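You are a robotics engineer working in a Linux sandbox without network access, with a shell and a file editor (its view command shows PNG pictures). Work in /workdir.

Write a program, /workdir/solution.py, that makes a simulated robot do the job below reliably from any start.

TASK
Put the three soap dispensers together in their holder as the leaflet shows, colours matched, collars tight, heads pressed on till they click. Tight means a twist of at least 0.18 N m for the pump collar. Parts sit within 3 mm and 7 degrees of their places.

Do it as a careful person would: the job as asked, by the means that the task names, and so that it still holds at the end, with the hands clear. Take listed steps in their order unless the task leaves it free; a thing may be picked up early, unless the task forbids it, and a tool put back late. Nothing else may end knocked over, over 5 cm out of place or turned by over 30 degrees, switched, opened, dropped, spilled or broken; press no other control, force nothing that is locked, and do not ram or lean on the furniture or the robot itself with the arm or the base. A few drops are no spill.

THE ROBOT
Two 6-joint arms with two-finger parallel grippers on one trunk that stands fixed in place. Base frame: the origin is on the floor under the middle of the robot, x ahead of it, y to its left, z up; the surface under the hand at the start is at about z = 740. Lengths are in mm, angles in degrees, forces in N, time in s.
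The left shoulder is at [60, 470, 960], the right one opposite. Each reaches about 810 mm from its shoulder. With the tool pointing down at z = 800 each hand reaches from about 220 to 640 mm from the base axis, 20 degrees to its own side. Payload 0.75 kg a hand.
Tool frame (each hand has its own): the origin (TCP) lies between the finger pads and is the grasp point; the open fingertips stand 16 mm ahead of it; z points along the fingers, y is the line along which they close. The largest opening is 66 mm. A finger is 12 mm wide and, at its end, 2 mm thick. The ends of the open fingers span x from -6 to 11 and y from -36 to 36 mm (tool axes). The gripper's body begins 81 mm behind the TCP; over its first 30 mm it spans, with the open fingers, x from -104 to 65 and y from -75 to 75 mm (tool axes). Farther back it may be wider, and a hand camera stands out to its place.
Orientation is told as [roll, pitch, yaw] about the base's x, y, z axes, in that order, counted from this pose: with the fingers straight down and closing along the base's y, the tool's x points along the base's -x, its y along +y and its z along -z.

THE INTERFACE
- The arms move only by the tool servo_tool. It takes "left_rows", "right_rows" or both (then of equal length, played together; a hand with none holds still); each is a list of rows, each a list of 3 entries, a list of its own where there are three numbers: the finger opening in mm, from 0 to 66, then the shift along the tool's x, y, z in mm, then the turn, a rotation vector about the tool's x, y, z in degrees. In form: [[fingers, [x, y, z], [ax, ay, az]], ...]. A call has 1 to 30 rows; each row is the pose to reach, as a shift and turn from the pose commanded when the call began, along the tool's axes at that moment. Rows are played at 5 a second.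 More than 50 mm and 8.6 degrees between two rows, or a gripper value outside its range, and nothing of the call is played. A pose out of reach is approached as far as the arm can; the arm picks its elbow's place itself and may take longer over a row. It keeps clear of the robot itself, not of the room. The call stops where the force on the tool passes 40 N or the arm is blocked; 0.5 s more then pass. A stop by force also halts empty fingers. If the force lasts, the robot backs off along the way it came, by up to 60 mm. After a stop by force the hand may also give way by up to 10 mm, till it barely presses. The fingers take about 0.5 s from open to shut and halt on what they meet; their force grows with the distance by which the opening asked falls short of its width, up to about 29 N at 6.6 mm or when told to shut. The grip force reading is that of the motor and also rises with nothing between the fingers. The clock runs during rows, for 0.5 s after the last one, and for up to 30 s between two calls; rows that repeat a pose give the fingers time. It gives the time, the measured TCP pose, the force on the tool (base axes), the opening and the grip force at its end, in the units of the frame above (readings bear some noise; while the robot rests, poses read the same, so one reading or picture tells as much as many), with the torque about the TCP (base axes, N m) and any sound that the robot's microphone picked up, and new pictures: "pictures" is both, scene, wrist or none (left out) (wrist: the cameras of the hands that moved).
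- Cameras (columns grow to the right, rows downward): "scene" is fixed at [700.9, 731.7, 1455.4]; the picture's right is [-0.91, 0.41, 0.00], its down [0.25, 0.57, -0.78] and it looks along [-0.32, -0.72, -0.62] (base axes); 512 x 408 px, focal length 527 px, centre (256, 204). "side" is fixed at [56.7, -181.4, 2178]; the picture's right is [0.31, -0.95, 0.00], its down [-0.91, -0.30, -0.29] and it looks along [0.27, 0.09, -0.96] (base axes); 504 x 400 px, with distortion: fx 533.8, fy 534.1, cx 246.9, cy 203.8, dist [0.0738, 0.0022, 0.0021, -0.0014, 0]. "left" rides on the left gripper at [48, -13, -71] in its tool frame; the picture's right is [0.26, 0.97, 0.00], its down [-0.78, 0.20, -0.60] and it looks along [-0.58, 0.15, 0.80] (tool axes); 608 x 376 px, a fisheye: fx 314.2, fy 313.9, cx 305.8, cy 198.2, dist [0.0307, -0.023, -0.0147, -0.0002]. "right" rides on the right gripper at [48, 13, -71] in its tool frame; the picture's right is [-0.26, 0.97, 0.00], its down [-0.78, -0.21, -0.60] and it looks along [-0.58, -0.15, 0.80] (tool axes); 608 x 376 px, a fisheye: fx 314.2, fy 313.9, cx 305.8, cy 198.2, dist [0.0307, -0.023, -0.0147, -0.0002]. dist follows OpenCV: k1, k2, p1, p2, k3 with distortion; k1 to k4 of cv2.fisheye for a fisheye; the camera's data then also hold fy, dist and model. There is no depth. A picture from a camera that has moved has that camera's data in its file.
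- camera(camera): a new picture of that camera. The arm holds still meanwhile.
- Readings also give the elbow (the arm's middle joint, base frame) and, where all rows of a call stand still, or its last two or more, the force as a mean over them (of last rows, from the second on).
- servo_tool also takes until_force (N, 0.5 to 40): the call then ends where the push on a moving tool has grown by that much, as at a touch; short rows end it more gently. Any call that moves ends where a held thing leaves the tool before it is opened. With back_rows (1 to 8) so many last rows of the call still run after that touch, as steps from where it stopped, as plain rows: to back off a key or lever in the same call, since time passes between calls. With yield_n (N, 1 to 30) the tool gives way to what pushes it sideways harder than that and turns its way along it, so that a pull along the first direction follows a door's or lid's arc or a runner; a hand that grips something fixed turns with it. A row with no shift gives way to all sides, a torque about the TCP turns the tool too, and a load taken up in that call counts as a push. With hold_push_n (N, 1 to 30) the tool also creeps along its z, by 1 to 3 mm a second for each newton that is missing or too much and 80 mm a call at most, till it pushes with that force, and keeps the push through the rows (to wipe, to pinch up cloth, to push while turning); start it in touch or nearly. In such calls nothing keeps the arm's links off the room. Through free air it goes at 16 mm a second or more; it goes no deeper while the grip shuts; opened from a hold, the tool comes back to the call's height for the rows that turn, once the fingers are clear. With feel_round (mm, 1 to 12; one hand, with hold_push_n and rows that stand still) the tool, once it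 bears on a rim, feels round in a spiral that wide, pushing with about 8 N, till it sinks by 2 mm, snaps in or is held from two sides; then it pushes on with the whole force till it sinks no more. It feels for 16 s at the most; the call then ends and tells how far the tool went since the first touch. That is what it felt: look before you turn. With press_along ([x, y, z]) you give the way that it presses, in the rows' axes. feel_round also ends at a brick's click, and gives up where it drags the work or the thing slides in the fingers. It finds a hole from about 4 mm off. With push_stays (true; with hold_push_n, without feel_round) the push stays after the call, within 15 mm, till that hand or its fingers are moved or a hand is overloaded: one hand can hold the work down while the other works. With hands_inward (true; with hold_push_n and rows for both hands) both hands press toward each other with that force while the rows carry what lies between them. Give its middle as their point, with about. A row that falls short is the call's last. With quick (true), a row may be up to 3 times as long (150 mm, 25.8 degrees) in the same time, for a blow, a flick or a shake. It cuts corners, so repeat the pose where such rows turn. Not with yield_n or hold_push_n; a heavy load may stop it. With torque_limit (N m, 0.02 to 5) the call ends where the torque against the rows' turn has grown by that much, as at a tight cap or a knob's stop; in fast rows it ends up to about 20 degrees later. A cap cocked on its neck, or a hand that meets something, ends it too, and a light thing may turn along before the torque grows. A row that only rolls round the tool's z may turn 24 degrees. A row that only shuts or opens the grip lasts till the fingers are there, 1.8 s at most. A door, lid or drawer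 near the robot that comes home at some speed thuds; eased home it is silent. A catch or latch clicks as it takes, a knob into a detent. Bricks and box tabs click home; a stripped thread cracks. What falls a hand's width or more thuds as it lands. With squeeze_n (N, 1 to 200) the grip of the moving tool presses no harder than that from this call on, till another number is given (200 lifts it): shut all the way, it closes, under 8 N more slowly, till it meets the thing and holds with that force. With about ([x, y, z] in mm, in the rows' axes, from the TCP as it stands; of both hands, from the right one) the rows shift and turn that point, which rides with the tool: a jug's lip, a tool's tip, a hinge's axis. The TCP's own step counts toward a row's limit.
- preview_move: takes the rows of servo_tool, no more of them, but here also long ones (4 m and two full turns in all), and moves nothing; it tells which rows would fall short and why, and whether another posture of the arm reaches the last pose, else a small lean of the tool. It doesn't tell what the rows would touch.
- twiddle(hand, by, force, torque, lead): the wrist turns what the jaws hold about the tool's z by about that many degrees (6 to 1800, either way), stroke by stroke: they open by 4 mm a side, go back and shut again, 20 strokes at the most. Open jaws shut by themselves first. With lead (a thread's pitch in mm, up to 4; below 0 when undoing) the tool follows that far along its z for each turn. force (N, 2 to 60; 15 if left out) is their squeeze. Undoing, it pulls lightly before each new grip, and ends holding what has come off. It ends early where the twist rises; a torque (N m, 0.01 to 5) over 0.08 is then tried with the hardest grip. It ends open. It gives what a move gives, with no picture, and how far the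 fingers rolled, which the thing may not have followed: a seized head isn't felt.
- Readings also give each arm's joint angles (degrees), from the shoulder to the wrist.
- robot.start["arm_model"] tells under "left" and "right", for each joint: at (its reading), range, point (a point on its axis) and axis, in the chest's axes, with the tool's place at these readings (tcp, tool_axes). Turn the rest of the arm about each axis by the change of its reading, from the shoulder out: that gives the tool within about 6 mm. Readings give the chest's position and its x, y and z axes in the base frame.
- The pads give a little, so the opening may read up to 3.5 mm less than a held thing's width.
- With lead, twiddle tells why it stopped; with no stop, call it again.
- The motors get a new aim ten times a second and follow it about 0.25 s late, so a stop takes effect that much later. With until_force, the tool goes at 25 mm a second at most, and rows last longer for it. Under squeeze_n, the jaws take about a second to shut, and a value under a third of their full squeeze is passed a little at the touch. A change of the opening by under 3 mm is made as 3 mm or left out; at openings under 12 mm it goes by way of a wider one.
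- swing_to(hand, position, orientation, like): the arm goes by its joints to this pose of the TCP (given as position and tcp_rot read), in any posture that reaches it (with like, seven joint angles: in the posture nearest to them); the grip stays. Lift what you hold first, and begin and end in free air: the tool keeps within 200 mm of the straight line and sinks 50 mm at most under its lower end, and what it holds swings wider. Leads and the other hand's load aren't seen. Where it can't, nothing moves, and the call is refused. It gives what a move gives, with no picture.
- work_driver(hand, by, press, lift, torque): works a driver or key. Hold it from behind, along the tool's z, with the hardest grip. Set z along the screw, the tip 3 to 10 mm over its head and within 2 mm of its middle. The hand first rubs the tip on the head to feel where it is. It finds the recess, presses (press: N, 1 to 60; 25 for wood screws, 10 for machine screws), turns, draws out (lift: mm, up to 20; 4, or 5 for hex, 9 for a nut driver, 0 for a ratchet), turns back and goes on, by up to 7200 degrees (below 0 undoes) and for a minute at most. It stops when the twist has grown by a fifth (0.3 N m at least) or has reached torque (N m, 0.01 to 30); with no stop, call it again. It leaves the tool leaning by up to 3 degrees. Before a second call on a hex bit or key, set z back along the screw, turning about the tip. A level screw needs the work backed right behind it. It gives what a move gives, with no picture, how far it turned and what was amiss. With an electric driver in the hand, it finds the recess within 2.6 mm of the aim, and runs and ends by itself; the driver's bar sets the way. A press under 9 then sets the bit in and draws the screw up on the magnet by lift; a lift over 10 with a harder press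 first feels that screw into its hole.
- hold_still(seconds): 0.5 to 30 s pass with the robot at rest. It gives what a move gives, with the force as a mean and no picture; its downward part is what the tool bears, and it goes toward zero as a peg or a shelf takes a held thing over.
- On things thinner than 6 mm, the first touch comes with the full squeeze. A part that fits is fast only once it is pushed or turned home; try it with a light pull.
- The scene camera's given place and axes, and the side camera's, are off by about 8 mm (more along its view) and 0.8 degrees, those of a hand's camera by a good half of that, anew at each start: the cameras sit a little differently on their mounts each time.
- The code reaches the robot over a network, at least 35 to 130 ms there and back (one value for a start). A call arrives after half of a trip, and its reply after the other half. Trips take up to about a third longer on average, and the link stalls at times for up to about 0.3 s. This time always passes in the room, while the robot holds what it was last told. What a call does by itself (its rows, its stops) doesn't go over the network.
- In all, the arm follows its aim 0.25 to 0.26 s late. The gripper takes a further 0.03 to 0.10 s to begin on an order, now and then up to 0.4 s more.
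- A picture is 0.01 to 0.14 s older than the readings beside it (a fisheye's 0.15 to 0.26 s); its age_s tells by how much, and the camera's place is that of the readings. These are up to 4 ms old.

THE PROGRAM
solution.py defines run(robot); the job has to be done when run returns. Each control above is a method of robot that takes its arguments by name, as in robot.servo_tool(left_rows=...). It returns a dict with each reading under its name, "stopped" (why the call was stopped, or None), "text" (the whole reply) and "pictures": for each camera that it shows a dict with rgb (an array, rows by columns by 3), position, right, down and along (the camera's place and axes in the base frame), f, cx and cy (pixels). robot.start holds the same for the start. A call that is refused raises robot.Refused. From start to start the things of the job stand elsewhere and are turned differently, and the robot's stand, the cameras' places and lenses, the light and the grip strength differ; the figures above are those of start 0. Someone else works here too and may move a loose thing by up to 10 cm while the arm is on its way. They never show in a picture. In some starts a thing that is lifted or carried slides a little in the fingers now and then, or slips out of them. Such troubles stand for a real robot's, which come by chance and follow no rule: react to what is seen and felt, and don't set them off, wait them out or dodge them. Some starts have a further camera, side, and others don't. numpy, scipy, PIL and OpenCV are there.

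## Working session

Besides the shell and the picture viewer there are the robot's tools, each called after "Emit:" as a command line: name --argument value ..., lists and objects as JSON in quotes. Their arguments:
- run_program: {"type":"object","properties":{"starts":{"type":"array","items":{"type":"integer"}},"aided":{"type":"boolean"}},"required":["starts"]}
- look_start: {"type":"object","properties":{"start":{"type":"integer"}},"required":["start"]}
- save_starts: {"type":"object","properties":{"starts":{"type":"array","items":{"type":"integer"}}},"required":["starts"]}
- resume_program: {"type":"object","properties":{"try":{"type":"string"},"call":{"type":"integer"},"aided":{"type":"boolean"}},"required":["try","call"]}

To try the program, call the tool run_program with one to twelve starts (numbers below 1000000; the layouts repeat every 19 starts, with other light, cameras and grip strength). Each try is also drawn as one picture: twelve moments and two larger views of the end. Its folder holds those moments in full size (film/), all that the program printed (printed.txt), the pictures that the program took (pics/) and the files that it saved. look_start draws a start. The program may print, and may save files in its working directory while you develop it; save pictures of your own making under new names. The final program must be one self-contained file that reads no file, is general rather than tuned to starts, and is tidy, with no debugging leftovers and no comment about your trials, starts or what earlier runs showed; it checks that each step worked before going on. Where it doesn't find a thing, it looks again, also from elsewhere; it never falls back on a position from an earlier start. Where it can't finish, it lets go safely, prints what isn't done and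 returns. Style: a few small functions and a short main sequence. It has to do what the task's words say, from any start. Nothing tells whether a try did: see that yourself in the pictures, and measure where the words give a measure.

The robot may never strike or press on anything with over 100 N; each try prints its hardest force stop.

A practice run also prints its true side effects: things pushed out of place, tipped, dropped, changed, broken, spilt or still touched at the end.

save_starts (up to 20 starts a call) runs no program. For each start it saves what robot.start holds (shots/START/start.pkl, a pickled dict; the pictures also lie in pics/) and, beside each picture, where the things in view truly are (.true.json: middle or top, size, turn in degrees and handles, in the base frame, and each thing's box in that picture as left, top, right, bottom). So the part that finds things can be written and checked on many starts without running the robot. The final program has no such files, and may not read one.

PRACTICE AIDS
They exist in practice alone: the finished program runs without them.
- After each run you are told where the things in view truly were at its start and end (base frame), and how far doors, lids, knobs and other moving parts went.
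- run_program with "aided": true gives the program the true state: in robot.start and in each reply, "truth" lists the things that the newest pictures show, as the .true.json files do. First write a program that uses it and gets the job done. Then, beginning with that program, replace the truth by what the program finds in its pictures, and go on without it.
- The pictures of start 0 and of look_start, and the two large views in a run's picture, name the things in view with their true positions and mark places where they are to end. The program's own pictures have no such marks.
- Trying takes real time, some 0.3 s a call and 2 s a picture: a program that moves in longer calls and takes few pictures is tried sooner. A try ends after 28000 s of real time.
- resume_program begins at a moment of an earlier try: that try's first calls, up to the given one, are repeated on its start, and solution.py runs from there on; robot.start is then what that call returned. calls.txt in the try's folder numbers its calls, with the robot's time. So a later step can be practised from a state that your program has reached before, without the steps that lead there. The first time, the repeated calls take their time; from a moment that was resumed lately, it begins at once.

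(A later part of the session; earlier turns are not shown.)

```bash
cd /workdir && cat src/i_plan.py
```

```text
# ---------------------------------------------------------------- planning

HOVER = shift(z=-45)
BARRED = 30.0  # the cost of a seat that no arm can serve
UPRIGHT_REACH = 545.0  # from a shoulder, with the tool pointing straight down
BULGES = sorted(itertools.product((-40, 0, 40, 80, 120), (-80, -40, 0, 40, 80)), key=norm)
STRETCH = np.array([0, 1.5, 3, 0, 9, 0])  # how far the joints may leave their range to fetch a far part


def opening_for(width):
    return min(width + (13 if width == 44 else 20), OPEN)


def lift_for(part):
    return 20 + DEPTHS[part.shape] * (part.shape in CARRIERS)


def strain(arm, poses, lift, slack=0.0):
    """How awkward it is for an arm to take tool poses and rise from them; infinite out of its reach."""
    joints = arm.solve(np.array([poses, poses @ HOVER, raised(poses, lift)]))
    cost = (joints[..., 5] / 110) ** 2 + (joints[..., 3] / 50) ** 2 + np.maximum(45 - joints[..., 2], 0) / 12
    return np.where(in_range(joints, slack), cost + 8 * ~in_range(joints), np.inf).max(0)


def ground_gap(tools):
    """How far the palm stays from the table and from the robot's own stand."""
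    x, z = np.moveaxis(tools[..., ::2, :3] @ PALM.corners.T + tools[..., ::2, 3:], -2, 0)
    return np.minimum(z - TABLE_Z, np.maximum(x - PLATFORM_X, z - PLATFORM_Z)).min(-1)


def clearance(tool, width, things):
    """How far a hand stays from the things and the ground."""
    return min([ground_gap(tool)] + [piece.gap(things + [PLATFORM], 12) for piece in hand_at(tool, width)])


def holds_for(shape, pose):
    """The ways to hold a part; on a fallen one the fingers close level and across its axis."""
    if not tumbles(pose):
        return GRIPS[shape]
    point, width = CROSS_GRIPS[shape]
    *spot, height = place(pose, point)
    axis, step = (2, 180) if tumbles(pose) == 1 else (0, min(3 * PERIODS[shape], 180))
    yaws = heading(pose[:3, axis]) + np.arange(0, 360, step)
    holds = grips(max(height, TABLE_Z + 7), width, yaws, range(-40, 51, 10), MAKESHIFT * (shape is not INSERT), spot)
    return [(inv(pose) @ tool, width, cost) for tool, _, cost in holds]


def options(bench, part, start, goals, dearest):
    """Arm, grip, width and goal for each way to take a part to a goal, the cheapest first; mishaps shuffle them."""
    holds = [hold for hold in holds_for(part.shape, start) if hold[2] < dearest]
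    lift, slack = (lift_for(part) + 10, STRETCH) if dearest > MAKESHIFT else (DEPTHS[part.shape] + 28, 0)
    tools, found = np.concatenate([[start], goals])[:, None] @ np.reshape([hold[0] for hold in holds], (-1, 4, 4)), []
    level = (abs(tools[1:, :, 2, 1]) < 0.25) & (tools[1:, :, 2, 2] < -0.4)
    for arm in bench.arms:
        strains = strain(arm, tools, lift, slack)
        costs = 0.6 * strains[0] + strains[1:] + [hold[2] + part.mishaps * bench.dice.random() for hold in holds]
        found += [(costs[goal, hold], arm, *holds[hold][:2], goals[goal])
                  for goal, hold in np.argwhere(level & (costs < np.inf))]
    return sorted(found, key=lambda option: option[0])


def planner(bench, part, things, dearest=np.inf, margin=1.5):
    """A function that picks the best of the options, counting how well the hand keeps clear, or None."""
    @functools.cache
    def crowding(tool, width):
        tool = np.frombuffer(tool).reshape(4, 4)
        gap = min(clearance(pose, opening_for(width), things) for pose in (tool, tool @ HOVER))
        return np.inf if gap < margin - 2 * min(part.mishaps, 3) else 12 / max(gap, 1) - min(gap, 1)

    def plan(start, goals):
        best, least = None, np.inf
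        for cost, arm, grip, width, goal in options(bench, part, start, goals, dearest):
            for pose in (goal, start):
                if cost < least:
                    cost += crowding((pose @ grip).round(4).tobytes(), width)
            if cost < least:
                best, least = (arm, grip, width, goal), cost - 0.3
        return best

    return plan


def aloft(arm, pose, level):
    """The pose raised to a level, and drawn toward the shoulder as far as the reach requires."""
    pose = raised(pose, level - pose[2, 3])
    inward = unit(arm.shoulder[:2] - pose[:2, 3])
    poses = np.array([shift(*inward * way) @ pose for way in range(0, 120, 10)])
    return poses[in_range(arm.solve(poses), 3).argmax()]


def travel(bench, arm, goal):
    """Go up, across and down to a pose, no higher than it takes to pass over everything."""
    things, start = bench.things(arm.load) + [PLATFORM], arm.pose
    for level in max(start[2, 3], goal[2, 3]) + np.arange(0, 200, 15):
        way = [aloft(arm, start, level), aloft(arm, goal, level)]
        tools = arm.forward(arm.line(*way, 130))
        gaps = (piece.gap(things, 12) for tool in tools for piece in hand_at(tool, arm.width) + arm.carried(tool))
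        if level > TABLE_Z + 235 or ground_gap(tools).min() >= 12 and all(gap >= 12 for gap in gaps):
            break
    arm.move(*way, goal)


def free_spots(bench, part, keep_out):
    """Places on the table with room for a part and the fingers, the handiest first."""
    room = 62 if part.shape in (BOTTLE, HEAD) else 45
    spots = CELLS[::4, ::4][ndimage.distance_transform_edt(bench.bare)[::4, ::4] * CELL > room]
    for thing in bench.things(part) + keep_out:
        spots = spots[thing.shape.distance(place(inv(thing.pose), spots)) > room - 12]
    excess = np.min([norm((spots - arm.shoulder)[:, :2], axis=1) for arm in bench.arms], 0) - UPRIGHT_REACH
    ways = norm(spots - bench.holder.middle, axis=1) + norm(spots - part.middle, axis=1) + 1000 * (excess > 40)
    ways += 100 * part.mishaps * bench.dice.random(len(spots))
    return [spots[k] for k in np.argsort(ways) if excess[k] < 110]


def alike(part, poses):
    """The poses that are as good as these, by the part's symmetry."""
    return (np.reshape(poses, (-1, 1, 4, 4)) @ turn("z", np.arange(0, 360, PERIODS[part.shape]))).reshape(-1, 4, 4)


def things_to_come(bench, part, holder):
    """How all else will stand when it is the part's turn, with the holder at this pose."""
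    earlier = bench.todo[:bench.todo.index(part)]
    seated = [other.at(holder @ other.seat) for other in earlier]
    return bench.things(bench.holder, part, *earlier) + [bench.holder.at(holder)] + seated


def can_take(bench, part, things):
    return planner(bench, part, things)(part.pose, [part.pose]) is not None


def seat_planner(bench, part, things, holder, dearest=MAKESHIFT, margin=3.0):
    """A function that plans to take a part from a pose to its seat."""
    plan = planner(bench, part, things, dearest, margin)
    return lambda start: plan(start, alike(part, holder @ part.seat))


def slots_open(bench, holder):
    """Whether a hand can get at the name plates' slots, with the holder at this pose."""
    return all(seat_planner(bench, part, things_to_come(bench, part, holder), holder)(holder @ part.seat)
               for part in bench.todo if part.shape is PLATE)


def stages(part):
    """The ways to rest a part on the table, from upright down to how it lies now, a quarter turn apart."""
    falls = [lying(part.shape, *fall) for fall in FALLS[part.shape]]
    on_side = np.concatenate([rests for rests in falls if tumbles(rests[0]) == 1])
    return [on_side] if part.shape is INSERT else [upright(part.shape), on_side, falls[-1]][:tumbles(part.pose) + 1]


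def plan_stopover(bench, part, holder, keep_out=(), dearest=MAKESHIFT):
    """A plan to set a part down on the table where it is out of the way and can go on to its seat, or None.

    A fallen part that cannot be stood up at once is laid down so that it can be given a quarter turn next.
    """
    plan = planner(bench, part, bench.things(part))
    to_seat = seat_planner(bench, part, things_to_come(bench, part, holder), holder, dearest)
    spots = free_spots(bench, part, list(keep_out)) if can_take(bench, part, bench.things(part)) else []

    def leads_on(pose, better):
        if better is not None:
            return plan(pose, alike(part, shift(*pose[:2, 3].round(-1)) @ better))
        return tumbles(pose) < tumbles(part.pose) or to_seat(pose)

    for (better, rests), spot in itertools.product(itertools.pairwise([None] + stages(part)), spots):
        goals = shift(*spot[:2]) @ rests
        if plan(part.pose, alike(part, goals)):
            goals = [goal for goal in goals if all(leads_on(pose, better) for pose in [goal] + jiggled(goal))]
            if found := plan(part.pose, alike(part, goals)):
                return found
    return None


def plan_move(bench, part):
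    """A plan to take a part to its seat, or else to a stopover; a head is best fitted from straight above."""
    for dearest in (STRAIGHT, MAKESHIFT) if part.shape is HEAD else (MAKESHIFT,):
        plan = (seat_planner(bench, part, bench.things(part), bench.holder.pose, dearest, 2.0)(part.pose)
                or plan_stopover(bench, part, bench.holder.pose, dearest=dearest))
        if plan:
            return plan
    return None


def plan_return(bench, arm):
    """Where to set a held part down again: where it was, but a name plate on the bare table."""
    part = arm.load
    for spot in free_spots(bench, part, []) if part.shape is PLATE else []:
        for goal in shift(*spot[:2]) @ spun(shift(z=TABLE_Z), 30):
            if strain(arm, goal @ arm.grip, 50) < 3 and clearance(goal @ arm.grip, OPEN, bench.things(part)) > 8:
                return goal
    return part.pose


def work_costs(bench, poses):
    """For poses of the holder, how much trouble it is to bring all parts to their seats and screw the collars on."""
    total = np.zeros(len(poses))
    for part in bench.todo:
        goals, costs = poses @ part.seat, [np.full(len(poses), BARRED if part.shape in (INSERT, PLATE) else 4.0)]
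        spans = [norm(goals[:, :2, 3] - arm.shoulder[:2], axis=1) for arm in bench.arms]
        for grip in SLOT_GRIPS if part.shape is PLATE else []:
            cost = lean(grip) / 30 + np.where(ground_gap(goals @ grip) > 20, 0, np.inf)
            for arm in bench.arms:
                detour = 2.5 * np.isinf(strain(arm, alike(part, part.pose) @ grip, 40)).all()
                costs.append(cost + strain(arm, goals @ grip, 40) / 2 + detour)
        for arm, span in zip(bench.arms, spans):
            if part.shape is not PLATE and norm(part.pose[:2, 3] - arm.shoulder[:2]) < 700:
                costs.append(np.where(span < 660, (np.maximum(span - 520, 0) / 100) ** 2, np.inf))
        total += np.min(costs, axis=0)
        if part.shape is COLLAR:
            excess = np.min(spans, axis=0) - UPRIGHT_REACH
            total += np.where(excess < 15, np.maximum(excess + 5, 0) / 3, np.inf)
    return total


def sliding(start, goal, bulge):
    """The holder's poses on a slide to the goal that bulges out by a level vector."""
    share = np.linspace(0, 1, 41)
    poses = turn("z", heading(start[:3, 0]) + share * twist(inv(start) @ goal)[5])
    poses[:, :3, 3] = start[:3, 3] + np.outer(share, (goal - start)[:3, 3])
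    poses[:, :2, 3] += np.outer(4 * share * (1 - share), bulge)
    return poses


def in_the_way(bench, path):
    """The loose parts that the holder would come too near on a path."""
    loose = [part for part in bench.todo if part.pose[2, 3] < TABLE_Z + 2 or part.shape not in CARRIERS]
    gaps = holder_gaps(path, np.array([part.middle for part in loose]))
    room = np.minimum([min(part.shape.radius, 36) + 14 for part in loose], gaps[0] - 1)
    return list(itertools.compress(loose, gaps.min(0) < room))


def slide_goals(bench):
    """Poses for the holder, each with the trouble of sliding it there and working on it, the best first."""
    goals = np.concatenate([shift(x, y) @ spun(shift(z=TABLE_Z), 10)
                            for x in range(280, 480, 15) for y in range(-260, 260, 20)])
    moves = twist(inv(bench.holder.pose) @ goals)
    costs = np.mean([work_costs(bench, poses) for poses in jiggled(goals)], axis=0)
    costs += 2.5 + norm(moves[:, :2], axis=1) / 100 + abs(moves[:, 5]) / 30
    return [(goals[k], costs[k]) for k in np.argsort(costs)]


def open_paths(start, goal, fixed):
    """Slides that keep the holder off the fixed points, the more so the more it turns; each with its detour."""
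    margin = 14 + min(abs(twist(inv(start) @ goal)[5]) / 4, 16)
    for bulge in BULGES if holder_gaps(goal[None], fixed).min() > margin else []:
        path = sliding(start, goal, bulge)
        gaps = holder_gaps(path[::2], fixed).min(1)
        if (gaps >= np.minimum(margin, gaps[0] + np.arange(len(gaps)))).all():
            yield path, norm(bulge)


def plan_slide(bench):
    """A path on the table for the holder to where the arms can work on it best, or None if it had better stay."""
    start = bench.holder.pose
    fixed = np.concatenate([CELLS[ndimage.binary_dilation(bench.bare) & ~bench.bare][::2]]
                           + [place(thing.pose, thing.shape.points[::2]) for thing in bench.fixtures.values()])
    here, *around = work_costs(bench, np.array([start] + jiggled(start)))
    best, least = None, min(here, np.mean(around)) + BARRED * (not slots_open(bench, start))
    for goal, cost in slide_goals(bench):
        if cost >= least:
            break
        for path, detour in open_paths(start, goal, fixed):
            total = cost + detour / 40 + 3 * len(in_the_way(bench, path))
            if total < least and not slots_open(bench, goal @ shift(y=-10)):
                total += BARRED
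            if total < least:
                best, least = path, total
    if least == np.inf:
        raise Trouble("the holder cannot be brought within reach")
    return best


def holder_gaps(poses, points):
    """Level distances from the holder at each pose to each point."""
    local = (points - poses[:, None, :3, 3]) @ poses[:, :3, :2]
    return norm(np.maximum(abs(local) - [125, 50], 0), axis=-1)
```

```bash
cd /workdir && cat src/j_skill.py src/k_main.py
```

```text
# ---------------------------------------------------------------- handling

BEARERS = {INSERT: BOTTLE, COLLAR: BOTTLE, HEAD: COLLAR}
DEGREES_PER_MM = 120.0  # of the collar's thread
TWIST = 25.0  # how far the hand turns before the gripped holder follows
TIGHT = 0.28  # N m beyond what it takes to turn the loose collar


def recheck(bench, thing, views):
    """Correct a thing's pose from close pictures, if they show enough of it."""
    others = bench.things(thing, views[0].arm.load)
    if sum(len(view.outline(thing.shape, thing.pose, others)[0]) for view in views) < 20:
        return say("unseen", thing.name)
    pose = track(thing.at(flat(thing.pose)) if thing is bench.holder else thing, views, others)
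    if pose is None:
        raise Trouble(f"the {thing.name} is not where it should be")
    say("recheck", thing.name, twist(inv(thing.pose) @ pose))
    if thing is bench.holder:
        bench.move_holder(pose)
    thing.pose = pose


def check_grip(arm, views):
    """See how the part really sits between the fingers; returns whether it shows there."""
    views = [altered(view, motors=arm.motors, in_hand=view.in_hand[:2]) for view in views]
    pad, held = arm.pose @ PAD, inv(arm.grip @ PAD)
    best_share = 0.5
    for x, z, swing in itertools.product((0, -6, 6), (0, 6, 14), (0, -15, 15)):
        pose, share = fit(arm.load.at(pad @ shift(x, 0, z) @ turn("y", swing) @ held), views, [], pad,
                          (3, 1, 3, 2, 4, 4), (20, 14, 10, 6, 4, 2.5, 2.5))
        if share > best_share + 0.1:
            say("grip", twist(inv(pad) @ pose @ inv(held)), share)
            arm.grip, best_share = inv(pose) @ arm.pose, share
        if best_share > 0.85:
            break
    return best_share > 0.5


def close_on(arm, tool, width):
    """Come down along the fingers to a pose and shut them on something this wide."""
    arm.move(tool @ shift(z=-30), tool @ shift(z=-10), speed=100)
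    arm.glide(tool, tool[:3, 2], patience=2)
    arm.fingers(0)
    say("grasp", arm.side, lean(tool), twist(inv(tool) @ arm.pose), arm.width)
    if abs(arm.width - width) > 5:
        raise Trouble("the fingers missed")


def approach(bench, thing, arm, grip, width):
    bench.make_way(arm)
    arm.opening = opening_for(width)
    travel(bench, arm, thing.pose @ grip @ HOVER)
    recheck(bench, thing, [arm.look()])


def grasp(bench, thing, arm, grip, width):
    """Take hold of a thing; returns the grip as it came out."""
    approach(bench, thing, arm, grip, width)
    close_on(arm, thing.pose @ grip, width)
    return grip @ shift(*(inv(thing.pose @ grip) @ arm.pose)[:3, 3] * [1, 0, 1])


def pick_up(bench, part, arm, grip, width):
    arm.grip = grasp(bench, part, arm, grip, width)
    arm.load = part
    arm.move(raised(arm.pose, lift_for(part)), speed=80)


def release(arm):
    arm.play(np.linspace(arm.aim, arm.joints, 4))
    arm.fingers(arm.width + 14)
    arm.load = None
    arm.move(arm.pose @ HOVER, speed=100)


def set_down(bench, arm, goal):
    part = arm.load
    travel(bench, arm, raised(goal @ arm.grip, lift_for(part) + 10))
    check_grip(arm, [arm.look()])
    arm.move(raised(goal @ arm.grip, lift_for(part) - 10), speed=80)
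    arm.glide(raised(goal @ arm.grip, -2))
    say("set", (arm.pose - goal @ arm.grip)[:3, 3], tumbles(goal))
    if (arm.pose - goal @ arm.grip)[2, 3] > 12:
        raise Trouble(f"something is in the way of the {part.name}")
    part.pose = goal
    release(arm)
    recheck(bench, part, [arm.look()])


def sight_seat(bench, arm, seat):
    """Look at the held part and at its seat from two sides; returns the pose that the part must take."""
    part, views = arm.load, []
    over = raised(bench.holder.pose @ seat @ arm.grip, DEPTHS[part.shape] + 28)
    travel(bench, arm, aloft(arm, over @ shift(y=25), over[2, 3]))
    views.append(arm.look())
    arm.move(aloft(arm, over @ shift(y=-25), over[2, 3]))
    views.append(arm.look())
    if not check_grip(arm, views):
        raise Trouble(f"the {part.name} is not seen in the fingers")
    bearer = bench.part(BEARERS[part.shape], part.bay) if part.shape in BEARERS else bench.holder
    bearer.pose = erect(bearer.pose)
    recheck(bench, bearer, views)
    goal = bench.holder.pose @ seat
    if bearer is not bench.holder:
        goal[:2, 3] = place(bearer.pose, 2 * bearer.shape.middle)[:2]
    return goal


def put_in(bench, arm, seat):
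    """Ease the held part into its seat; where it lands on the rim, look and try again."""
    part = arm.load
    rim, caught, rest = ENTRIES[part.shape]
    for miss in (0, 1.2, -1.2, 0.4, 2.4, -2.4, 1.6, -0.6, 3.4):
        goal = sight_seat(bench, arm, seat)
        tool = shift(*miss * bench.holder.pose[:3, 1]) @ goal @ arm.grip
        arm.move(raised(tool, DEPTHS[part.shape] + 28), raised(tool, rim + 16), speed=80)
        arm.glide(raised(tool, rim + 1.5), patience=4)
        say("rim", (arm.pose - tool)[:3, 3])
        arm.glide(raised(tool, rest - 3), steer=0.2)
        say("down", (arm.pose - tool)[:3, 3], arm.force)
        if part.shape is HEAD and lean(tool) < 8:
            caught = np.inf if press(arm) else 2
        if (arm.pose - tool)[2, 3] < caught:
            break
    else:
        raise Trouble(f"the {part.name} does not go in")
    part.clicked = part.shape is HEAD and arm.clicked
    part.pose = goal if part.clicked else raised(goal, rest)
    release(arm)
    view = arm.look()
    tell(bench, part)
    recheck(bench, part, [view])


def press(arm):
    """Push straight down, harder and harder; returns whether it has clicked."""
    joints = arm.joints
    for force in range(12, 50, 4):
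        if not arm.clicked:
            arm.play(np.linspace(arm.aim, joints + arm.give(joints, -force * UP), 4))
            say("press", force, (arm.pose - arm.forward(joints))[:3, 3], arm.force, arm.clicked, arm.width)
    return arm.clicked


def press_on(bench, head):
    """Turn a head's spout to the front and press the head down till it clicks, as far as either is needed."""
    def skew():
        return wrap(heading(head.pose[:3, 0]) - heading(bench.holder.pose[:3, 0]))

    plan = planner(bench, head, bench.things(head), STRAIGHT)(head.pose, [head.pose @ turn("z", -skew())])
    if not plan:
        raise Trouble(f"the {head.name} cannot be taken from above")
    arm, grip, width, _ = plan
    approach(bench, head, arm, grip, width)
    for _ in range(4):
        say("skew", skew(), bench.height(head))
        if head.clicked and abs(skew()) < 3.5:
            return
        head.pose = erect(head.pose)
        close_on(arm, head.pose @ grip, width)
        arm.play(np.linspace(arm.aim, arm.aim + skew() * ROLL, 3 + int(abs(skew()) / 7)))
        head.clicked = head.clicked or press(arm) or bench.height(head) < 2.5
        head.pose = raised(head.pose @ turn("z", -skew()), -bench.height(head) * head.clicked)
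        release(arm)
        view = arm.look()
        tell(bench, head)
        recheck(bench, head, [view])
    raise Trouble(f"the {head.name} does not click on straight")


def tighten(bench, collar):
    """Screw a collar down stroke by stroke, in ever smaller steps, until the wrist feels it tight."""
    arm = min(bench.arms, key=lambda arm: norm(arm.shoulder - collar.middle))
    grip, width, _ = GRIPS[COLLAR][0]
    bearing, loose = heading(collar.middle - arm.shoulder), []

    def tool(roll):
        return shift(*collar.pose[:3, 3]) @ turn("z", bearing - roll) @ grip

    bench.make_way(arm)
    arm.opening = width + 16
    travel(bench, arm, tool(-150) @ HOVER)
    for _ in range(7):
        close_on(arm, tool(-150), width)
        roll, bias = -150, arm.aim - arm.solve(tool(-150)) + arm.give(arm.joints, -1.5 * UP)
        while roll < 150:
            height = bench.height(collar)
            felt = arm.torque[2] - np.median(loose or [0.1])
            say("turn", roll, height, int(100 * felt), (arm.pose - tool(roll))[:3, 3], arm.force, arm.width)
            if felt > TIGHT:
                arm.play([arm.joints - 3 * ROLL] * 2)
                release(arm)
                collar.pose = raised(erect(collar.pose), -height)
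                view = arm.look()
                tell(bench, collar)
                return recheck(bench, collar, [view])
            step = 2 if felt > 0.08 else min(max(height * DEGREES_PER_MM - 120, 8), 100, 156 - roll)
            collar.pose = raised(collar.pose, -min(step / DEGREES_PER_MM, height))
            arm.play(arm.solve(tool(np.linspace(roll, roll + step, 2 + int(step / 7.5))[1:])) + bias)
            roll += step
            if felt < 0.08:
                loose.append(arm.torque[2])
        arm.fingers(width + 16)
        arm.play(np.linspace(arm.aim, arm.aim - (roll + 150) * ROLL, 15))
    raise Trouble(f"the {collar.name} does not get tight")


def plan_drag(bench, path):
    """Arm, grip and width with which the holder can be slid farthest along a path, and that much of the path."""
    tries = []
    for arm, (grip, width, cost) in itertools.product(bench.arms, GRIPS[HOLDER]):
        strains = strain(arm, path @ grip, 45, -TWIST * ROLL)
        for step in range(0, len(path), 2):
            if np.isinf(strains[step]) or clearance(path[step] @ grip, width, bench.things(bench.holder)) < 8:
                break
            tries.append((cost + strains[:step + 1].max() - step / 4, arm, grip, width, path[:step + 1]))
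    if not tries:
        raise Trouble("the holder cannot be taken")
    return min(tries, key=lambda item: item[0])[1:]


def drag(bench, arm, aims):
    """Move the hand that grips the holder, and see where that comes to stand; it twists between the fingers."""
    holder, grip = bench.holder, inv(bench.holder.pose) @ arm.pose
    arm.play(aims)
    view, pivot = arm.look(), shift(*grip[:2, 3])
    starts = flat(arm.pose @ inv(grip)) @ pivot @ turn("z", np.arange(-15, 16, 3)) @ inv(pivot)
    pose, share = max((locate(holder.at(start @ shift(y=slip)), [view], bench.things(holder))
                       for start in starts for slip in (0, -6, 6)), key=lambda found: found[1])
    say("follow", twist(inv(starts[5]) @ pose), share, arm.width, arm.force)
    if share < 0.6:
        raise Trouble("the holder has slipped")
    holder.pose = flat(pose)


def slide_holder(bench, path):
    """Take the holder by a partition and slide it along a path, step by step."""
    holder = bench.holder
    arm, grip, width, path = plan_drag(bench, path)
    grasp(bench, holder, arm, grip, width)
    for _ in range(40):
        misses = norm(twist(inv(path) @ holder.pose) * [1, 1, 0, 0, 0, 2.2], axis=1)
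        say("slid", misses.argmin(), misses.min(), twist(inv(path[-1]) @ holder.pose))
        if misses[-1] < 7 or misses.min() > 30:
            break
        ahead = path[misses < misses.min() + 25][-1]
        change = arm.solve(ahead @ inv(holder.pose) @ arm.pose) - arm.joints
        drag(bench, arm, np.linspace(arm.aim, arm.aim + 0.8 * change, 6))
    drag(bench, arm, np.linspace(arm.aim, arm.joints, 4))
    release(arm)
    recheck(bench, holder, [arm.look()])


# ---------------------------------------------------------------- the job

SEATED = 5.0  # a part that is seen to sit lower than this over its seat is in


def bring_holder_near(bench):
    """Slide the empty holder to where the arms can work on it, clearing its way first."""
    for _ in range(5):
        path = plan_slide(bench)
        if path is None:
            return
        say("slide", twist(bench.holder.pose), twist(path[-1]), [part.name for part in in_the_way(bench, path)], (path[20] - path[0] / 2 - path[-1] / 2)[:2, 3])
        for part in in_the_way(bench, path):
            carry(bench, part, plan_stopover(bench, part, path[-1], map(bench.holder.at, path[::2])))
        slide_holder(bench, path)
        planned, reached = work_costs(bench, np.array([path[-1], bench.holder.pose]))
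        if reached < planned + 4 and slots_open(bench, bench.holder.pose):
            return


def clear_round_holder(bench):
    """Move the parts that the hands could not get at once the holder is filled."""
    for part in bench.todo:
        if not can_take(bench, part, things_to_come(bench, part, bench.holder.pose)):
            carry(bench, part, plan_stopover(bench, part, bench.holder.pose))


def carry(bench, part, plan):
    """Take a part to its seat or to a place on the table, as planned."""
    bench.in_work = part
    if not plan:
        raise Trouble(f"there is no way to move the {part.name}")
    arm, grip, width, goal = plan
    if bench.height(altered(part, pose=goal)) == np.inf: say("ASIDE", part.name, twist(goal))
    pick_up(bench, part, arm, grip, width)
    if bench.height(altered(part, pose=goal)) < np.inf:
        put_in(bench, arm, inv(bench.holder.pose) @ goal)
    else:
        set_down(bench, arm, goal)


def bring_in(bench, part):
    """Take a part to its seat, by way of the table if no one grip will do, until it is seen to sit there."""
    moves = itertools.count(1)
    while bench.height(part) > {COLLAR: 18, HEAD: 13}.get(part.shape, SEATED):
        if next(moves) > 6:
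            raise Trouble(f"the {part.name} does not get into its seat")
        carry(bench, part, plan_move(bench, part))


def install(bench, part):
    snap(bench)
    say("INSTALL", part.name)
    bench.in_work = part
    bring_in(bench, part)
    if part.shape is COLLAR:
        tighten(bench, part)
    if part.shape is HEAD:
        press_on(bench, part)
    part.done = bench.height(part) < SEATED
    if not part.done:
        raise Trouble(f"the {part.name} sits too high")
    part.pose = raised(erect(part.pose), -bench.height(part))


def assemble(bench):
    take_stock(bench)
    bench.in_work = None
    if bench.todo and all(bench.height(part) == np.inf for part in bench.parts if part.pose is not None):
        bring_holder_near(bench)
        clear_round_holder(bench)
    for part in bench.todo:
        install(bench, part)
    for part in bench.parts:
        if part.shape is HEAD and part.done:  # check the spouts, as the name plates went in under them
            part.done = False
            install(bench, part)


def let_go(bench):
    """Set down what the hands hold and open them."""
    for arm in bench.arms:
        if arm.load and arm.width > 4:
            set_down(bench, arm, plan_return(bench, arm))
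        elif arm.opening == 0:
            release(arm)


def park(bench):
    bench.make_way(None)


def attempt(step, bench):
    try:
        step(bench)
    except (RuntimeError, ValueError) as trouble:
        say("TROUBLE", trouble, "" if isinstance(trouble, Trouble) else __import__("traceback").format_exc())
        print(f"Trouble: {trouble}.")
        return False
    return True


def note_mishap(bench):
    """Let the part in work wait until the others of its kind are in; give it up if it keeps failing."""
    if part := bench.in_work:
        part.mishaps += 1
        if part.mishaps > 5:
            bench.give_up(part)
    bench.parts.sort(key=lambda part: (list(SEATS).index(part.shape), not part.done, part.mishaps))


def run(robot):
    robot = Recorder(robot)
    bench = Bench(robot)
    for _ in range(14):
        attempt(let_go, bench)
        if attempt(assemble, bench):
            break
        note_mishap(bench)
    attempt(let_go, bench)
    attempt(park, bench)
    print("Not done:", ", ".join(part.name for part in bench.parts if not part.done) or "nothing")
```

```bash
cd /workdir && cat src/e_view.py src/f_calib.py
```

```text
# ---------------------------------------------------------------- pictures

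TONES = {
    "orange": lambda rgb: rgb @ [0.6, 0.2, -1.2],
    "green": lambda rgb: rgb @ [-0.8, 1.4, -0.8],
    "blue": lambda rgb: rgb @ [-1, 0, 0.8],
    "white": lambda rgb: rgb.min(-1),
    "grey": lambda rgb: 2 * rgb.min(-1) - 1.25 * rgb.max(-1),
    "black": lambda rgb: -rgb.max(-1),
}
HUES = {  # ranges of log(red / green), log(green / blue) and brightness
    "orange": ((0.33, 0.52, 50), (2, 3, 999)),
    "green": ((-2, 0.07, 25), (-0.08, 2, 999)),
    "blue": ((-2, -2, 25), (-0.12, -0.22, 999)),
    "table": ((0.24, -0.1, 30), (0.6, 0.13, 180)),
    **dict.fromkeys(("white", "grey"), ((-0.17, -0.15, 58), (0.14, 0.19, 999))),
}
EDGE_STEP = 3.5


class View:
    """A hand camera's picture, with the arm's state at the time."""

    def __init__(self, arm, picture):
        self.arm, self.motors = arm, arm.motors
        self.in_hand = fingers_at(np.eye(4), arm.width) + arm.carried(np.eye(4))
        self.rgb = cv2.GaussianBlur(picture["rgb"].astype(np.float32), (0, 0), 0.8)
        self.focal = np.array([picture["f"], picture["fy"]])
        self.centre = np.array([picture["cx"], picture["cy"]]) - 0.5
        self.angles = np.linspace(0, 1.2, 240)
        self.radii = self.angles * np.polyval([*picture["dist"][3::-1], 1], self.angles ** 2)
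        self.rgb *= self.white_balance()

    def white_balance(self):
        """Gains that give the table its known colour."""
        warm, yellow = self.hues()
        table = (warm > 0.27) & (warm < 0.6) & (abs(yellow - 0.05) < 0.15)
        if table.mean() > 0.15:
            self.arm.gains = TABLE_COLOUR / np.median(self.rgb[table], axis=0)
        return self.arm.gains

    def hues(self):
        r, g, b = np.log(self.rgb + 8).transpose(2, 0, 1)
        return r - g, g - b

    def mask(self, colour):
        return cv2.inRange(np.dstack([*self.hues(), self.rgb.max(2)]), *HUES[colour])

    @functools.cache
    def blobs(self, colour):
        """The outlines, in pixels, of the patches of a colour."""
        mask = cv2.morphologyEx(self.mask(colour), cv2.MORPH_OPEN, np.ones((3, 3)))
        outlines = cv2.findContours(mask, cv2.RETR_EXTERNAL, cv2.CHAIN_APPROX_SIMPLE)[0]
        return [outline[:, 0] for outline in outlines if cv2.contourArea(outline) > 60]

    @property
    def tool(self):
        return self.arm.forward(self.motors + self.arm.offsets)

    @property
    def pose(self):
        return self.tool @ self.arm.eye

    def pixels(self, points):
        """Where points, given in the camera's frame, lie in the picture."""
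        angle = np.arctan2(norm(points[..., :2], axis=-1), points[..., 2])
        radius = np.interp(angle, self.angles, self.radii)[..., None]
        return unit(points[..., :2]) * radius * self.focal + self.centre

    def rays(self, pixels):
        flat = (pixels - self.centre) / self.focal
        angle = np.interp(norm(flat, axis=-1), self.radii, self.angles)[..., None]
        return np.concatenate([unit(flat) * np.sin(angle), np.cos(angle)], -1)

    def frames(self, points):
        """Which points, given in the camera's frame, fall inside the picture."""
        pixels, size = self.pixels(points), np.array(self.rgb.shape[1::-1])
        return ((pixels > 4) & (pixels < size - 5)).all(-1) & (unit(points)[..., 2] > 0.52)

    def shows(self, points, things):
        """Which points, given in the camera's frame, are in the picture and behind no finger or thing."""
        shown, camera, tool = self.frames(points), self.pose, self.tool
        for thing in things + [thing.at(tool @ thing.pose) for thing in self.in_hand]:
            local = inv(thing.pose) @ camera
            shown &= ~thing.shape.hides(local[:3, 3], place(local, points), 0.7)
        return shown

    def outline(self, shape, pose, things):
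        """The marks of a shape that show as edges: their points, and the outward normals in the camera's frame."""
        seen = inv(self.pose) @ pose
        eye, marks = inv(seen)[:3, 3], shape.known_by(pose)
        facing = np.einsum("mfi,mi->mf", marks[:, 3:], eye - marks[:, 0]) > 0
        points, along, outward, face, other_face = marks[facing[:, 0] != facing[:, 1]].transpose(1, 0, 2)
        normals = unit(np.cross(points - eye, along))
        normals *= np.sign((normals * outward).sum(1, keepdims=True))
        probes = eye + 3 * (points + 0.6 * normals - eye) if other_face.any() else points + 0.2 * face
        shown = ~shape.hides(eye, probes, 0) & self.shows(place(seen, points), things)
        return points[shown], normals[shown] @ seen[:3, :3].T

    def tones(self, colour, points):
        """How strong a colour is at a grid of points, given in the camera's frame."""
        pixels = self.pixels(points).astype(np.float32)
        return TONES[colour](cv2.remap(self.rgb, pixels, None, cv2.INTER_LINEAR, borderMode=cv2.BORDER_REPLICATE))

    def edges(self, colour, points, normals, reach):
        """How many pixels outward from each point the colour ends; NaN where no such edge is near."""
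        steps = np.arange(-reach - 1, reach + 1.1, 0.5)
        tone = self.tones(colour, unit(points)[:, None] + normals[:, None] * steps[:, None] / self.focal[0])
        fall, steps = tone[:, :-2] - tone[:, 2:], steps[2:-2]
        if colour == "grey":  # it may be darker or lighter than what lies behind it
            fall = abs(fall) * (tone[:, :-2] > 0)
        before, here, after = fall[:, :-2], fall[:, 1:-1], fall[:, 2:]
        peaks = (here >= before) & (here > after) & (here > EDGE_STEP)
        merit = peaks * np.minimum(here, 5 * EDGE_STEP) * np.exp(-(steps / reach) ** 2)
        exact = steps + 0.25 * (before - after) / np.minimum(before - 2 * here + after, -1e-6)
        return np.where(peaks.any(1), exact[np.arange(len(points)), merit.argmax(1)], np.nan)


def fit(thing, views, others, frame, spread, reaches=(14, 10, 6, 4, 2.5, 2.5)):
    """Move a pose until the thing's outline lies on the pictures' edges.

    The spread tells how far it may be off, as shifts and turns in the given frame.
    Returns the pose and the share of the outline that lies on edges, which is low if little of it shows.
    """
    change, pose, misses = np.zeros(6), thing.pose, np.zeros(0)
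    for reach in reaches:
        slopes, misses = [np.zeros((0, 6))], [np.zeros(0)]
        for view in views:
            points, normals = view.outline(thing.shape, pose, others)
            if len(points):
                seen = place(inv(view.pose) @ pose, points)
                misses.append(view.edges(thing.colour, seen, normals, reach))
                normals = normals @ (inv(frame) @ view.pose)[:3, :3].T
                lever = np.radians(np.cross(place(inv(frame) @ pose, points) - change[:3], normals))
                slopes.append(np.hstack([normals, lever]) * view.focal[0] / norm(seen, axis=1)[:, None])
        slopes, misses = np.concatenate(slopes), np.concatenate(misses)
        found, step, prior = ~np.isnan(misses), np.zeros(6), np.diag(reach / np.square(spread))
        for _ in range(6):
            weights = 1 / (1 + ((misses - slopes @ step)[found] / (reach / 4)) ** 2)
            weighted = slopes[found].T * weights
            step = np.linalg.solve(weighted @ slopes[found] + prior, weighted @ misses[found] - prior @ change)
        change, misses = change + step, misses - slopes @ step
        pose = frame @ from_twist(change) @ inv(frame) @ thing.pose
    return pose, (abs(misses) < 1.5).sum() / max(len(misses), 20)


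def extents(pixels):
    """Widths of a set of pixels in six directions, and its centre."""
    along = pixels @ turn("z", np.arange(0, 180, 30))[:, :2, 0].T
    return np.ptp(along, axis=-2), (along.min(-2) + along.max(-2))[..., [0, 3]] / 2


def guesses(thing, view, rests):
    """Poses at which a thing would cover a patch of its colour, each with how badly the sizes differ."""
    camera = view.pose

    def spot(pixel, height):
        ray = view.rays(pixel) @ camera[:3, :3].T
        return camera[:3, 3] + ray * (height - camera[2, 3]) / np.minimum(ray[..., 2:], -0.01)

    marks = thing.shape.known_by(rests[0])[::3, 0]
    height = rests[:, 2:3] @ np.append(marks.mean(0), 1)
    for blob in view.blobs(thing.colour):
        widths, centre = extents(blob)
        target = spot(centre, height)
        if not (abs(target[:, :2] - TABLE_MIDDLE) < TABLE_HALF).all():
            continue
        poses = rests.copy()
        poses[:, :2, 3] = (target - poses[:, :3, :3] @ marks.mean(0))[:, :2]
        seen = inv(camera) @ poses
        sizes, centres = extents(view.pixels(marks @ seen[:, :3, :3].transpose(0, 2, 1) + seen[:, None, :3, 3]))
        poses[:, :3, 3] += target - spot(centres, height)
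        errors = (abs(sizes - widths).mean(1) + 2) / widths.mean()
        yield from [(errors[k], poses[k], view) for k in np.argsort(errors)[:4] if errors[k] < 0.45]


# ---------------------------------------------------------------- calibration

def calibrate_camera(arm, views):
    """Find how the camera sits on the hand from the open fingers' outline."""
    tries = [(*fit(Thing(FINGERTIPS, view.tool @ shift(x, y), "black"), [altered(view, in_hand=[])], [], view.pose,
                   (6, 6, 6, 0.3, 0.3, 0.3), (30, 20, 14, 10, 6, 4, 2.5, 2.5)), view)
             for view in views for x in (-4, 4) for y in (-4, 4)]
    changes = [twist(inv(arm.eye) @ inv(tool) @ view.pose) for tool, share, view in tries if share > 0.9]
    if not changes:
        raise Trouble(f"the {arm.side} camera does not show the fingers")
    arm.eye = arm.mount = arm.eye @ from_twist(np.median(changes, axis=0))


def sight_holder(view, guess):
    """The holder's pose in the camera's frame, from this picture alone, or None."""
    holder = Thing(HOLDER, guess, "white")
    ranked = sorted(guesses(holder, view, spun(shift(z=TABLE_Z), 10)), key=lambda item: item[0])
    for start in [pose for _, pose, _ in ranked[:4]] if guess is None else [guess]:
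        pose, share = fit(holder.at(start), [view], [], start, (20, 20, 10, 4, 4, 10),
                          (20, 14, 10, 8, 6, 4, 2.5, 2.5) if guess is None else (10, 6, 4, 2.5, 2.5))
        if share > 0.8 and len(view.outline(HOLDER, pose, [])[0]) > 0.45 * len(HOLDER.rims):
            return inv(view.pose) @ pose
    return None


def calibrate_joints(arms, sightings):
    """Set the joint offsets so that all sightings of the holder agree; returns the pose they agree on."""
    spread = np.repeat([0.6, 3, 0.7, 0.4], 3)
    weights = np.outer([300 / norm(seen[:3, 3]) for _, seen in sightings], [2, 2, 1.5, 5, 6, 7])

    def holders(numbers):
        for arm, own in zip(arms, numbers.reshape(2, -1) * spread):
            arm.offsets, arm.eye = own[:6], arm.mount @ from_twist(own[6:])
        return np.array([view.pose @ seen for view, seen in sightings])

    def errors(numbers):
        poses = holders(numbers)
        return np.append(numbers, twist(inv(flat(poses.mean(0))) @ poses) * weights)

    return flat(holders(least_squares(errors, np.zeros(24), loss="soft_l1", max_nfev=25).x).mean(0))
```

```bash
cd /workdir && cat src/g_find.py src/h_bench.py; cat dev/x_med.py; cat dev/mk.sh; cat dev/ed.py
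```

```text
# ---------------------------------------------------------------- finding things

RESTING = (15, 15, 0.7, 0.3, 0.3, 15)  # how far a pose may be off, in shifts and turns
PERCHED = (8, 8, 8, 4, 4, 15)


def upright(shape, foot=0.0):
    return spun(shift(z=TABLE_Z + foot), 15, PERIODS[shape])


def lying(shape, tilt, spin):
    pose = turn("y", tilt) @ turn("z", spin) @ shift(*-shape.middle)
    return spun(raised(pose, TABLE_Z - place(pose, shape.corners)[:, 2].min()), 15)


def locate(thing, views, others, spread=RESTING, reaches=(14, 10, 6, 4, 2.5, 2.5)):
    return fit(thing, views, others, shift(*thing.middle), spread, reaches)


def track(thing, views, others):
    """The pose of a thing that may have shifted, turned, risen or tilted a little, or None if it is gone."""
    swivels = thing.shape is HEAD and tumbles(thing.pose) != 1
    turns = sorted(range(-160, 181, 20), key=abs) if swivels else [0]
    best, best_share = None, 0.62
    for x, y, yaw in itertools.product((0, -7, 7), (0, -7, 7), turns):
        start = thing.at(shift(x, y) @ thing.pose @ turn("z", yaw))
        resting, share = locate(start, views, others)
        perched, perched_share = locate(start, views, others, PERCHED)
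        if max(share, perched_share) > best_share:
            say("   track", thing.name, x, y, yaw, share, perched_share)
            best, best_share = perched if perched_share > share + 0.12 else resting, max(share, perched_share) + 0.06
        if best_share > (0.88 if swivels else 0.62):
            break
    return best


def search(thing, views, others, rests):
    """The pose of a thing that the pictures bear out best, or None, and how well they do."""
    ranked = sorted((guess for view in views for guess in guesses(thing, view, rests)), key=lambda item: item[0])
    free = (guess for guess in ranked if thing.at(guess[1]).gap(others, 0) > -2.5)
    best, best_share = None, 0.68
    for _, pose, view in itertools.islice(free, 60):
        pose, share = locate(thing.at(pose), [view], others, reaches=(8, 5, 3, 2.5))
        if share > best_share and thing.at(pose).gap(others, 0) > -2.5:
            near = best_views(thing.at(pose), views, others)
            pose, _ = locate(thing.at(pose), near, others, reaches=(5, 3))
            share = np.mean([locate(thing.at(pose), [view], others, (0.7,) * 6, (3, 2.5))[1] for view in near] or [0])
            if share > best_share and len(near) > 1:
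                best, best_share = pose, share
        if best_share > 0.93:
            break
    return best, best_share


def best_views(thing, views, others):
    """The pictures that show a thing best."""
    def worth(view):
        points = place(inv(view.pose) @ thing.pose, thing.shape.marks[::4, 0])
        shown = view.shows(points, others).mean() if view.frames(points).any() else 0
        return (shown > 0.3) * shown / norm(points[0])

    worths = np.array([worth(view) for view in views])
    return [views[k] for k in np.argsort(-worths)[:4] if worths[k] > 0]


def lettering_up(plate, views, others):
    """The pose of a lying name plate, or that turned top for bottom, whichever has the white lettering on top."""
    def whiteness(pose):
        letters = np.linspace([[-14, 0, 22], [-14, 0, 25]], [[14, 0, 22], [14, 0, 25]])
        return sum(view.tones("white", place(inv(view.pose) @ pose, letters)).mean() for view in near)

    near = best_views(plate, views, others)[:2]
    return max(plate.pose, plate.pose @ shift(z=34) @ turn("y", 180), key=whiteness)


def carrier(shape, things):
    """The rack or stand in which these things are lined up."""
    spots = np.array([thing.pose[:3, 3] for thing in things])
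    along = np.linalg.svd(spots - spots.mean(0))[2][0]
    return Thing(shape, shift(*spots.mean(0)[:2], TABLE_Z) @ turn("z", heading(along)))


# ---------------------------------------------------------------- the bench

LOOKOUTS = [(62, 300, 0, 10), (66, 510, 0, -35), (52, 420, -15, 35), (48, 630, 30, 0), (42, 380, 5, -20),
            (38, 520, 10, 25), (20, 500, 5, -10), (22, 270, -5, 15), (-8, 440, 0, 10), (-8, 235, -5, -15)]
CARRIERS = {INSERT: (RACK, 12, 82), PLATE: (STAND, 4, 15)}  # with the heights of the part's foot and of the rim
CELL = 5.0
CELLS = np.stack(np.meshgrid(np.arange(180, 860, CELL), np.arange(-720, 720, CELL), [TABLE_Z], indexing="ij"),
                 -1)[:, :, 0]


class Bench:
    """The arms, what is known of the table and the things on it, and what is still to do."""

    def __init__(self, robot):
        self.arms = [Arm(robot, "right"), Arm(robot, "left")]
        self.holder = Thing(HOLDER, None, "white", "holder")
        self.parts = [Part(shape, bay) for shape in SEATS for bay in POCKETS]
        self.fixtures, self.bare, self.given_up, self.in_work = {}, None, [], None
        self.dice, self.surveyed = np.random.default_rng(0), False

    @property
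    def todo(self):
        return [part for part in self.parts if not part.done and part not in self.given_up]

    def give_up(self, part):
        """Leave out a part and those that would go on top of it."""
        self.given_up += [part] + [other for other in self.parts[self.parts.index(part):]
                                   if other.bay == part.bay and other.shape is not PLATE]

    def things(self, *but):
        return [thing for thing in [self.holder, *self.parts, *self.fixtures.values()]
                if thing.pose is not None and thing not in but]

    def part(self, shape, bay):
        return next(part for part in self.parts if part.shape is shape and part.bay == bay)

    def height(self, part):
        """How high a part sits over its seat; infinite if it is elsewhere or askew."""
        offset = inv(self.holder.pose @ part.seat) @ part.pose
        return offset[2, 3] if norm(offset[:2, 3]) < 8 and offset[2, 2] > 0.95 else np.inf

    def move_holder(self, pose):
        """Note a new pose of the holder, and of all that sits in it."""
        for part in self.parts:
            if part.pose is not None and self.height(part) < np.inf:
                part.pose = pose @ inv(self.holder.pose) @ part.pose
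        self.holder.pose = pose

    def make_way(self, arm):
        for other in self.arms:
            home = other.lookout(*LOOKOUTS[-1])
            if other is not arm and norm((home - other.pose)[:3, 3]) > 50:
                travel(self, other, home)


def survey(bench):
    """Pictures of the whole table, from other places each time."""
    views, change = [], bench.dice.uniform(-1, 1, 4) * [4, 15, 3, 25] * bench.surveyed
    for arm in bench.arms:
        bench.make_way(arm)
        arm.opening, arm.load = OPEN, None
        for lookout in LOOKOUTS:
            travel(bench, arm, arm.lookout(*lookout + change))
            views.append(arm.look())
    bench.surveyed = True
    return views


def calibrate(bench, views):
    """Find the holder, and calibrate the cameras and the arms by it."""
    for arm in bench.arms:
        calibrate_camera(arm, [view for view in views if view.arm is arm][::3])
    pose = None
    for _ in range(2):
        sightings = [(view, seen) for view in views if (seen := sight_holder(view, pose)) is not None]
        if not sightings:
            raise Trouble("the holder is not found")
        pose = calibrate_joints(bench.arms, sightings)
    say("holder", twist(pose), [view.arm.side[0] for view, _ in sightings], bench.arms[0].offsets, bench.arms[1].offsets)
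    if any(sum(view.arm is arm for view, _ in sightings) < 2 for arm in bench.arms):
        raise Trouble("the holder is not seen from enough sides")
    bench.holder.pose = pose


def find_again(bench, thing, pose, views):
    others = bench.things(thing)
    return track(thing.at(pose), best_views(thing.at(pose), views, others), others)


def find_holder(bench, views):
    holder = bench.holder
    pose = find_again(bench, holder, holder.pose, views)
    pose = search(holder, views, [], upright(HOLDER))[0] if pose is None else pose
    if pose is None:
        raise Trouble("the holder is not found")
    bench.move_holder(flat(pose))


def find_standing(bench, part, views):
    """Seek a part in its rack or stand, or upright on the table."""
    base, foot, hidden = CARRIERS.get(part.shape, (None, 0, 0))
    top = Thing(part.shape.above(hidden - foot), None, part.colour)
    return search(top, views, bench.things(part, bench.fixtures.get(base)), upright(part.shape, foot))


def find_anyhow(bench, part, views):
    """Seek a part standing or fallen over, whichever fits best, or else in its seat."""
    pose, share = find_standing(bench, part, views)
    for fall in FALLS[part.shape]:
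        fallen, fallen_share = search(part, views, bench.things(part), lying(part.shape, *fall))
        say("   fallen", part.name, fall, fallen_share, share)
        if fallen_share > share + 0.02:
            pose, share = fallen, fallen_share
    if pose is None:
        perch = raised(bench.holder.pose @ part.seat, ENTRIES[part.shape][2])
        return find_again(bench, part, perch, views) if part.mishaps else None
    return lettering_up(part.at(pose), views, bench.things(part)) if part.shape is PLATE and tumbles(pose) else pose


def find_parts(bench, views):
    for part in bench.todo:
        if part.pose is not None:
            astray = part is bench.in_work and bench.height(part) == np.inf
            part.pose = None if astray else find_again(bench, part, part.pose, views)
    for shape in (BOTTLE, INSERT, PLATE, HEAD, COLLAR):
        missing = [part for part in bench.todo if part.shape is shape and part.pose is None and not part.mishaps]
        for part in missing:
            part.pose = find_standing(bench, part, views)[0]
        found = [part for part in bench.things() if part.shape is shape]
        if shape in CARRIERS and len(found) == 3 and (len(missing) == 3 or CARRIERS[shape][0] not in bench.fixtures):
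            bench.fixtures[CARRIERS[shape][0]] = carrier(CARRIERS[shape][0], found)
    for part in bench.todo:
        if part.pose is None:
            part.pose = find_anyhow(bench, part, views)


def take_stock(bench):
    """Look the table over until all is found; what stays hidden is left out."""
    for _ in range(4):
        views = survey(bench)
        if bench.holder.pose is None:
            calibrate(bench, views)
        else:
            find_holder(bench, views)
        find_parts(bench, views)
        missing = [part for part in bench.todo if part.pose is None]
        say("MISSING", [part.name for part in missing])
        if not missing:
            break
    for part in missing:
        print(f"The {part.name} is not found.")
        bench.give_up(part)
    if bench.bare is None:
        map_table(bench, views)


def map_table(bench, views):
    """Mark where the table is free or under a loose thing, and take what else stands on it for tall."""
    bare = np.zeros(CELLS.shape[:2], bool)
    for view in views:
        points = place(inv(view.pose), CELLS)
        seen = cv2.remap(cv2.erode(view.mask("table"), None), view.pixels(points).astype(np.float32), None, 0)
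        bare |= (seen > 0) & view.shows(points.reshape(-1, 3), []).reshape(bare.shape)
    for thing in bench.things():
        bare |= (thing.shape.distance(place(inv(thing.pose), CELLS.reshape(-1, 3))) < 25).reshape(bare.shape)
    bare = ~ndimage.binary_opening(~bare, np.ones((7, 7)))
    patches = ndimage.label(ndimage.binary_opening(bare, np.ones((7, 7))))[0]
    bench.bare = patches == np.bincount(patches[patches > 0]).argmax()
    edges = ConvexHull(CELLS[bench.bare][:, :2]).equations
    patches, count = ndimage.label(~bench.bare & (CELLS[..., :2] @ edges[:, :2].T + edges[:, 2] < -20).all(-1))
    for foot in (CELLS[patches == k + 1] for k in range(count)):
        if len(foot) > 40:
            shape = Shape(np.concatenate([foot, foot + [125, 0, 255]]), spacing=25)
            bench.fixtures[shape] = Thing(shape, np.eye(4))



_install=install;_todo={(BOTTLE,'green'):1,(INSERT,'green'):1,(COLLAR,'green'):1,(COLLAR,'blue'):2,(HEAD,'green'):1,(HEAD,'blue'):2,(PLATE,'green'):1}
def install(bench,part):
    n=_todo.pop((part.shape,part.bay),0);rng=np.random.default_rng(int(abs(part.middle[1])*100));old=part.pose
    for k in range(1,n+1):
        R=np.concatenate([lying(part.shape,*f) for f in FALLS[part.shape] if round(f[0]/90)==k]);plan=planner(bench,part,bench.things(part));found=None
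        for spot in free_spots(bench,altered(part,shape=BOTTLE),[])[::3][:40]:
            if found:=plan(part.pose,alike(part,shift(*spot[:2])@R[rng.permutation(len(R))[:8]])): break
        if not found: say('MEDDLE failed',part.name);break
        say('MEDDLE',part.name,k);carry(bench,part,found)
    if n:
        bench.in_work=part;travel(bench,found[0],found[0].lookout(*LOOKOUTS[-1])) if found else 0;part.pose=old;raise Trouble('meddled')
    _install(bench,part)
#!/bin/bash
cd /workdir; cat src/*.py > solution.py; [ -n "$1" ] && cat dev/rec.py "$@" >> solution.py; python -m py_compile solution.py
python dev/names.py
def sub(f,old,new):
    p='/workdir/src/'+f if '/' not in f else f;s=open(p).read()
    assert s.count(old)==1,(f,s.count(old),old[:60])
    open(p,'w').write(s.replace(old,new))
def between(f,a,b,new):
    p='/workdir/src/'+f if '/' not in f else f;s=open(p).read();i=s.index(a);j=s.index(b,i+1) if b else len(s)
    open(p,'w').write(s[:i]+new+s[j:])
```

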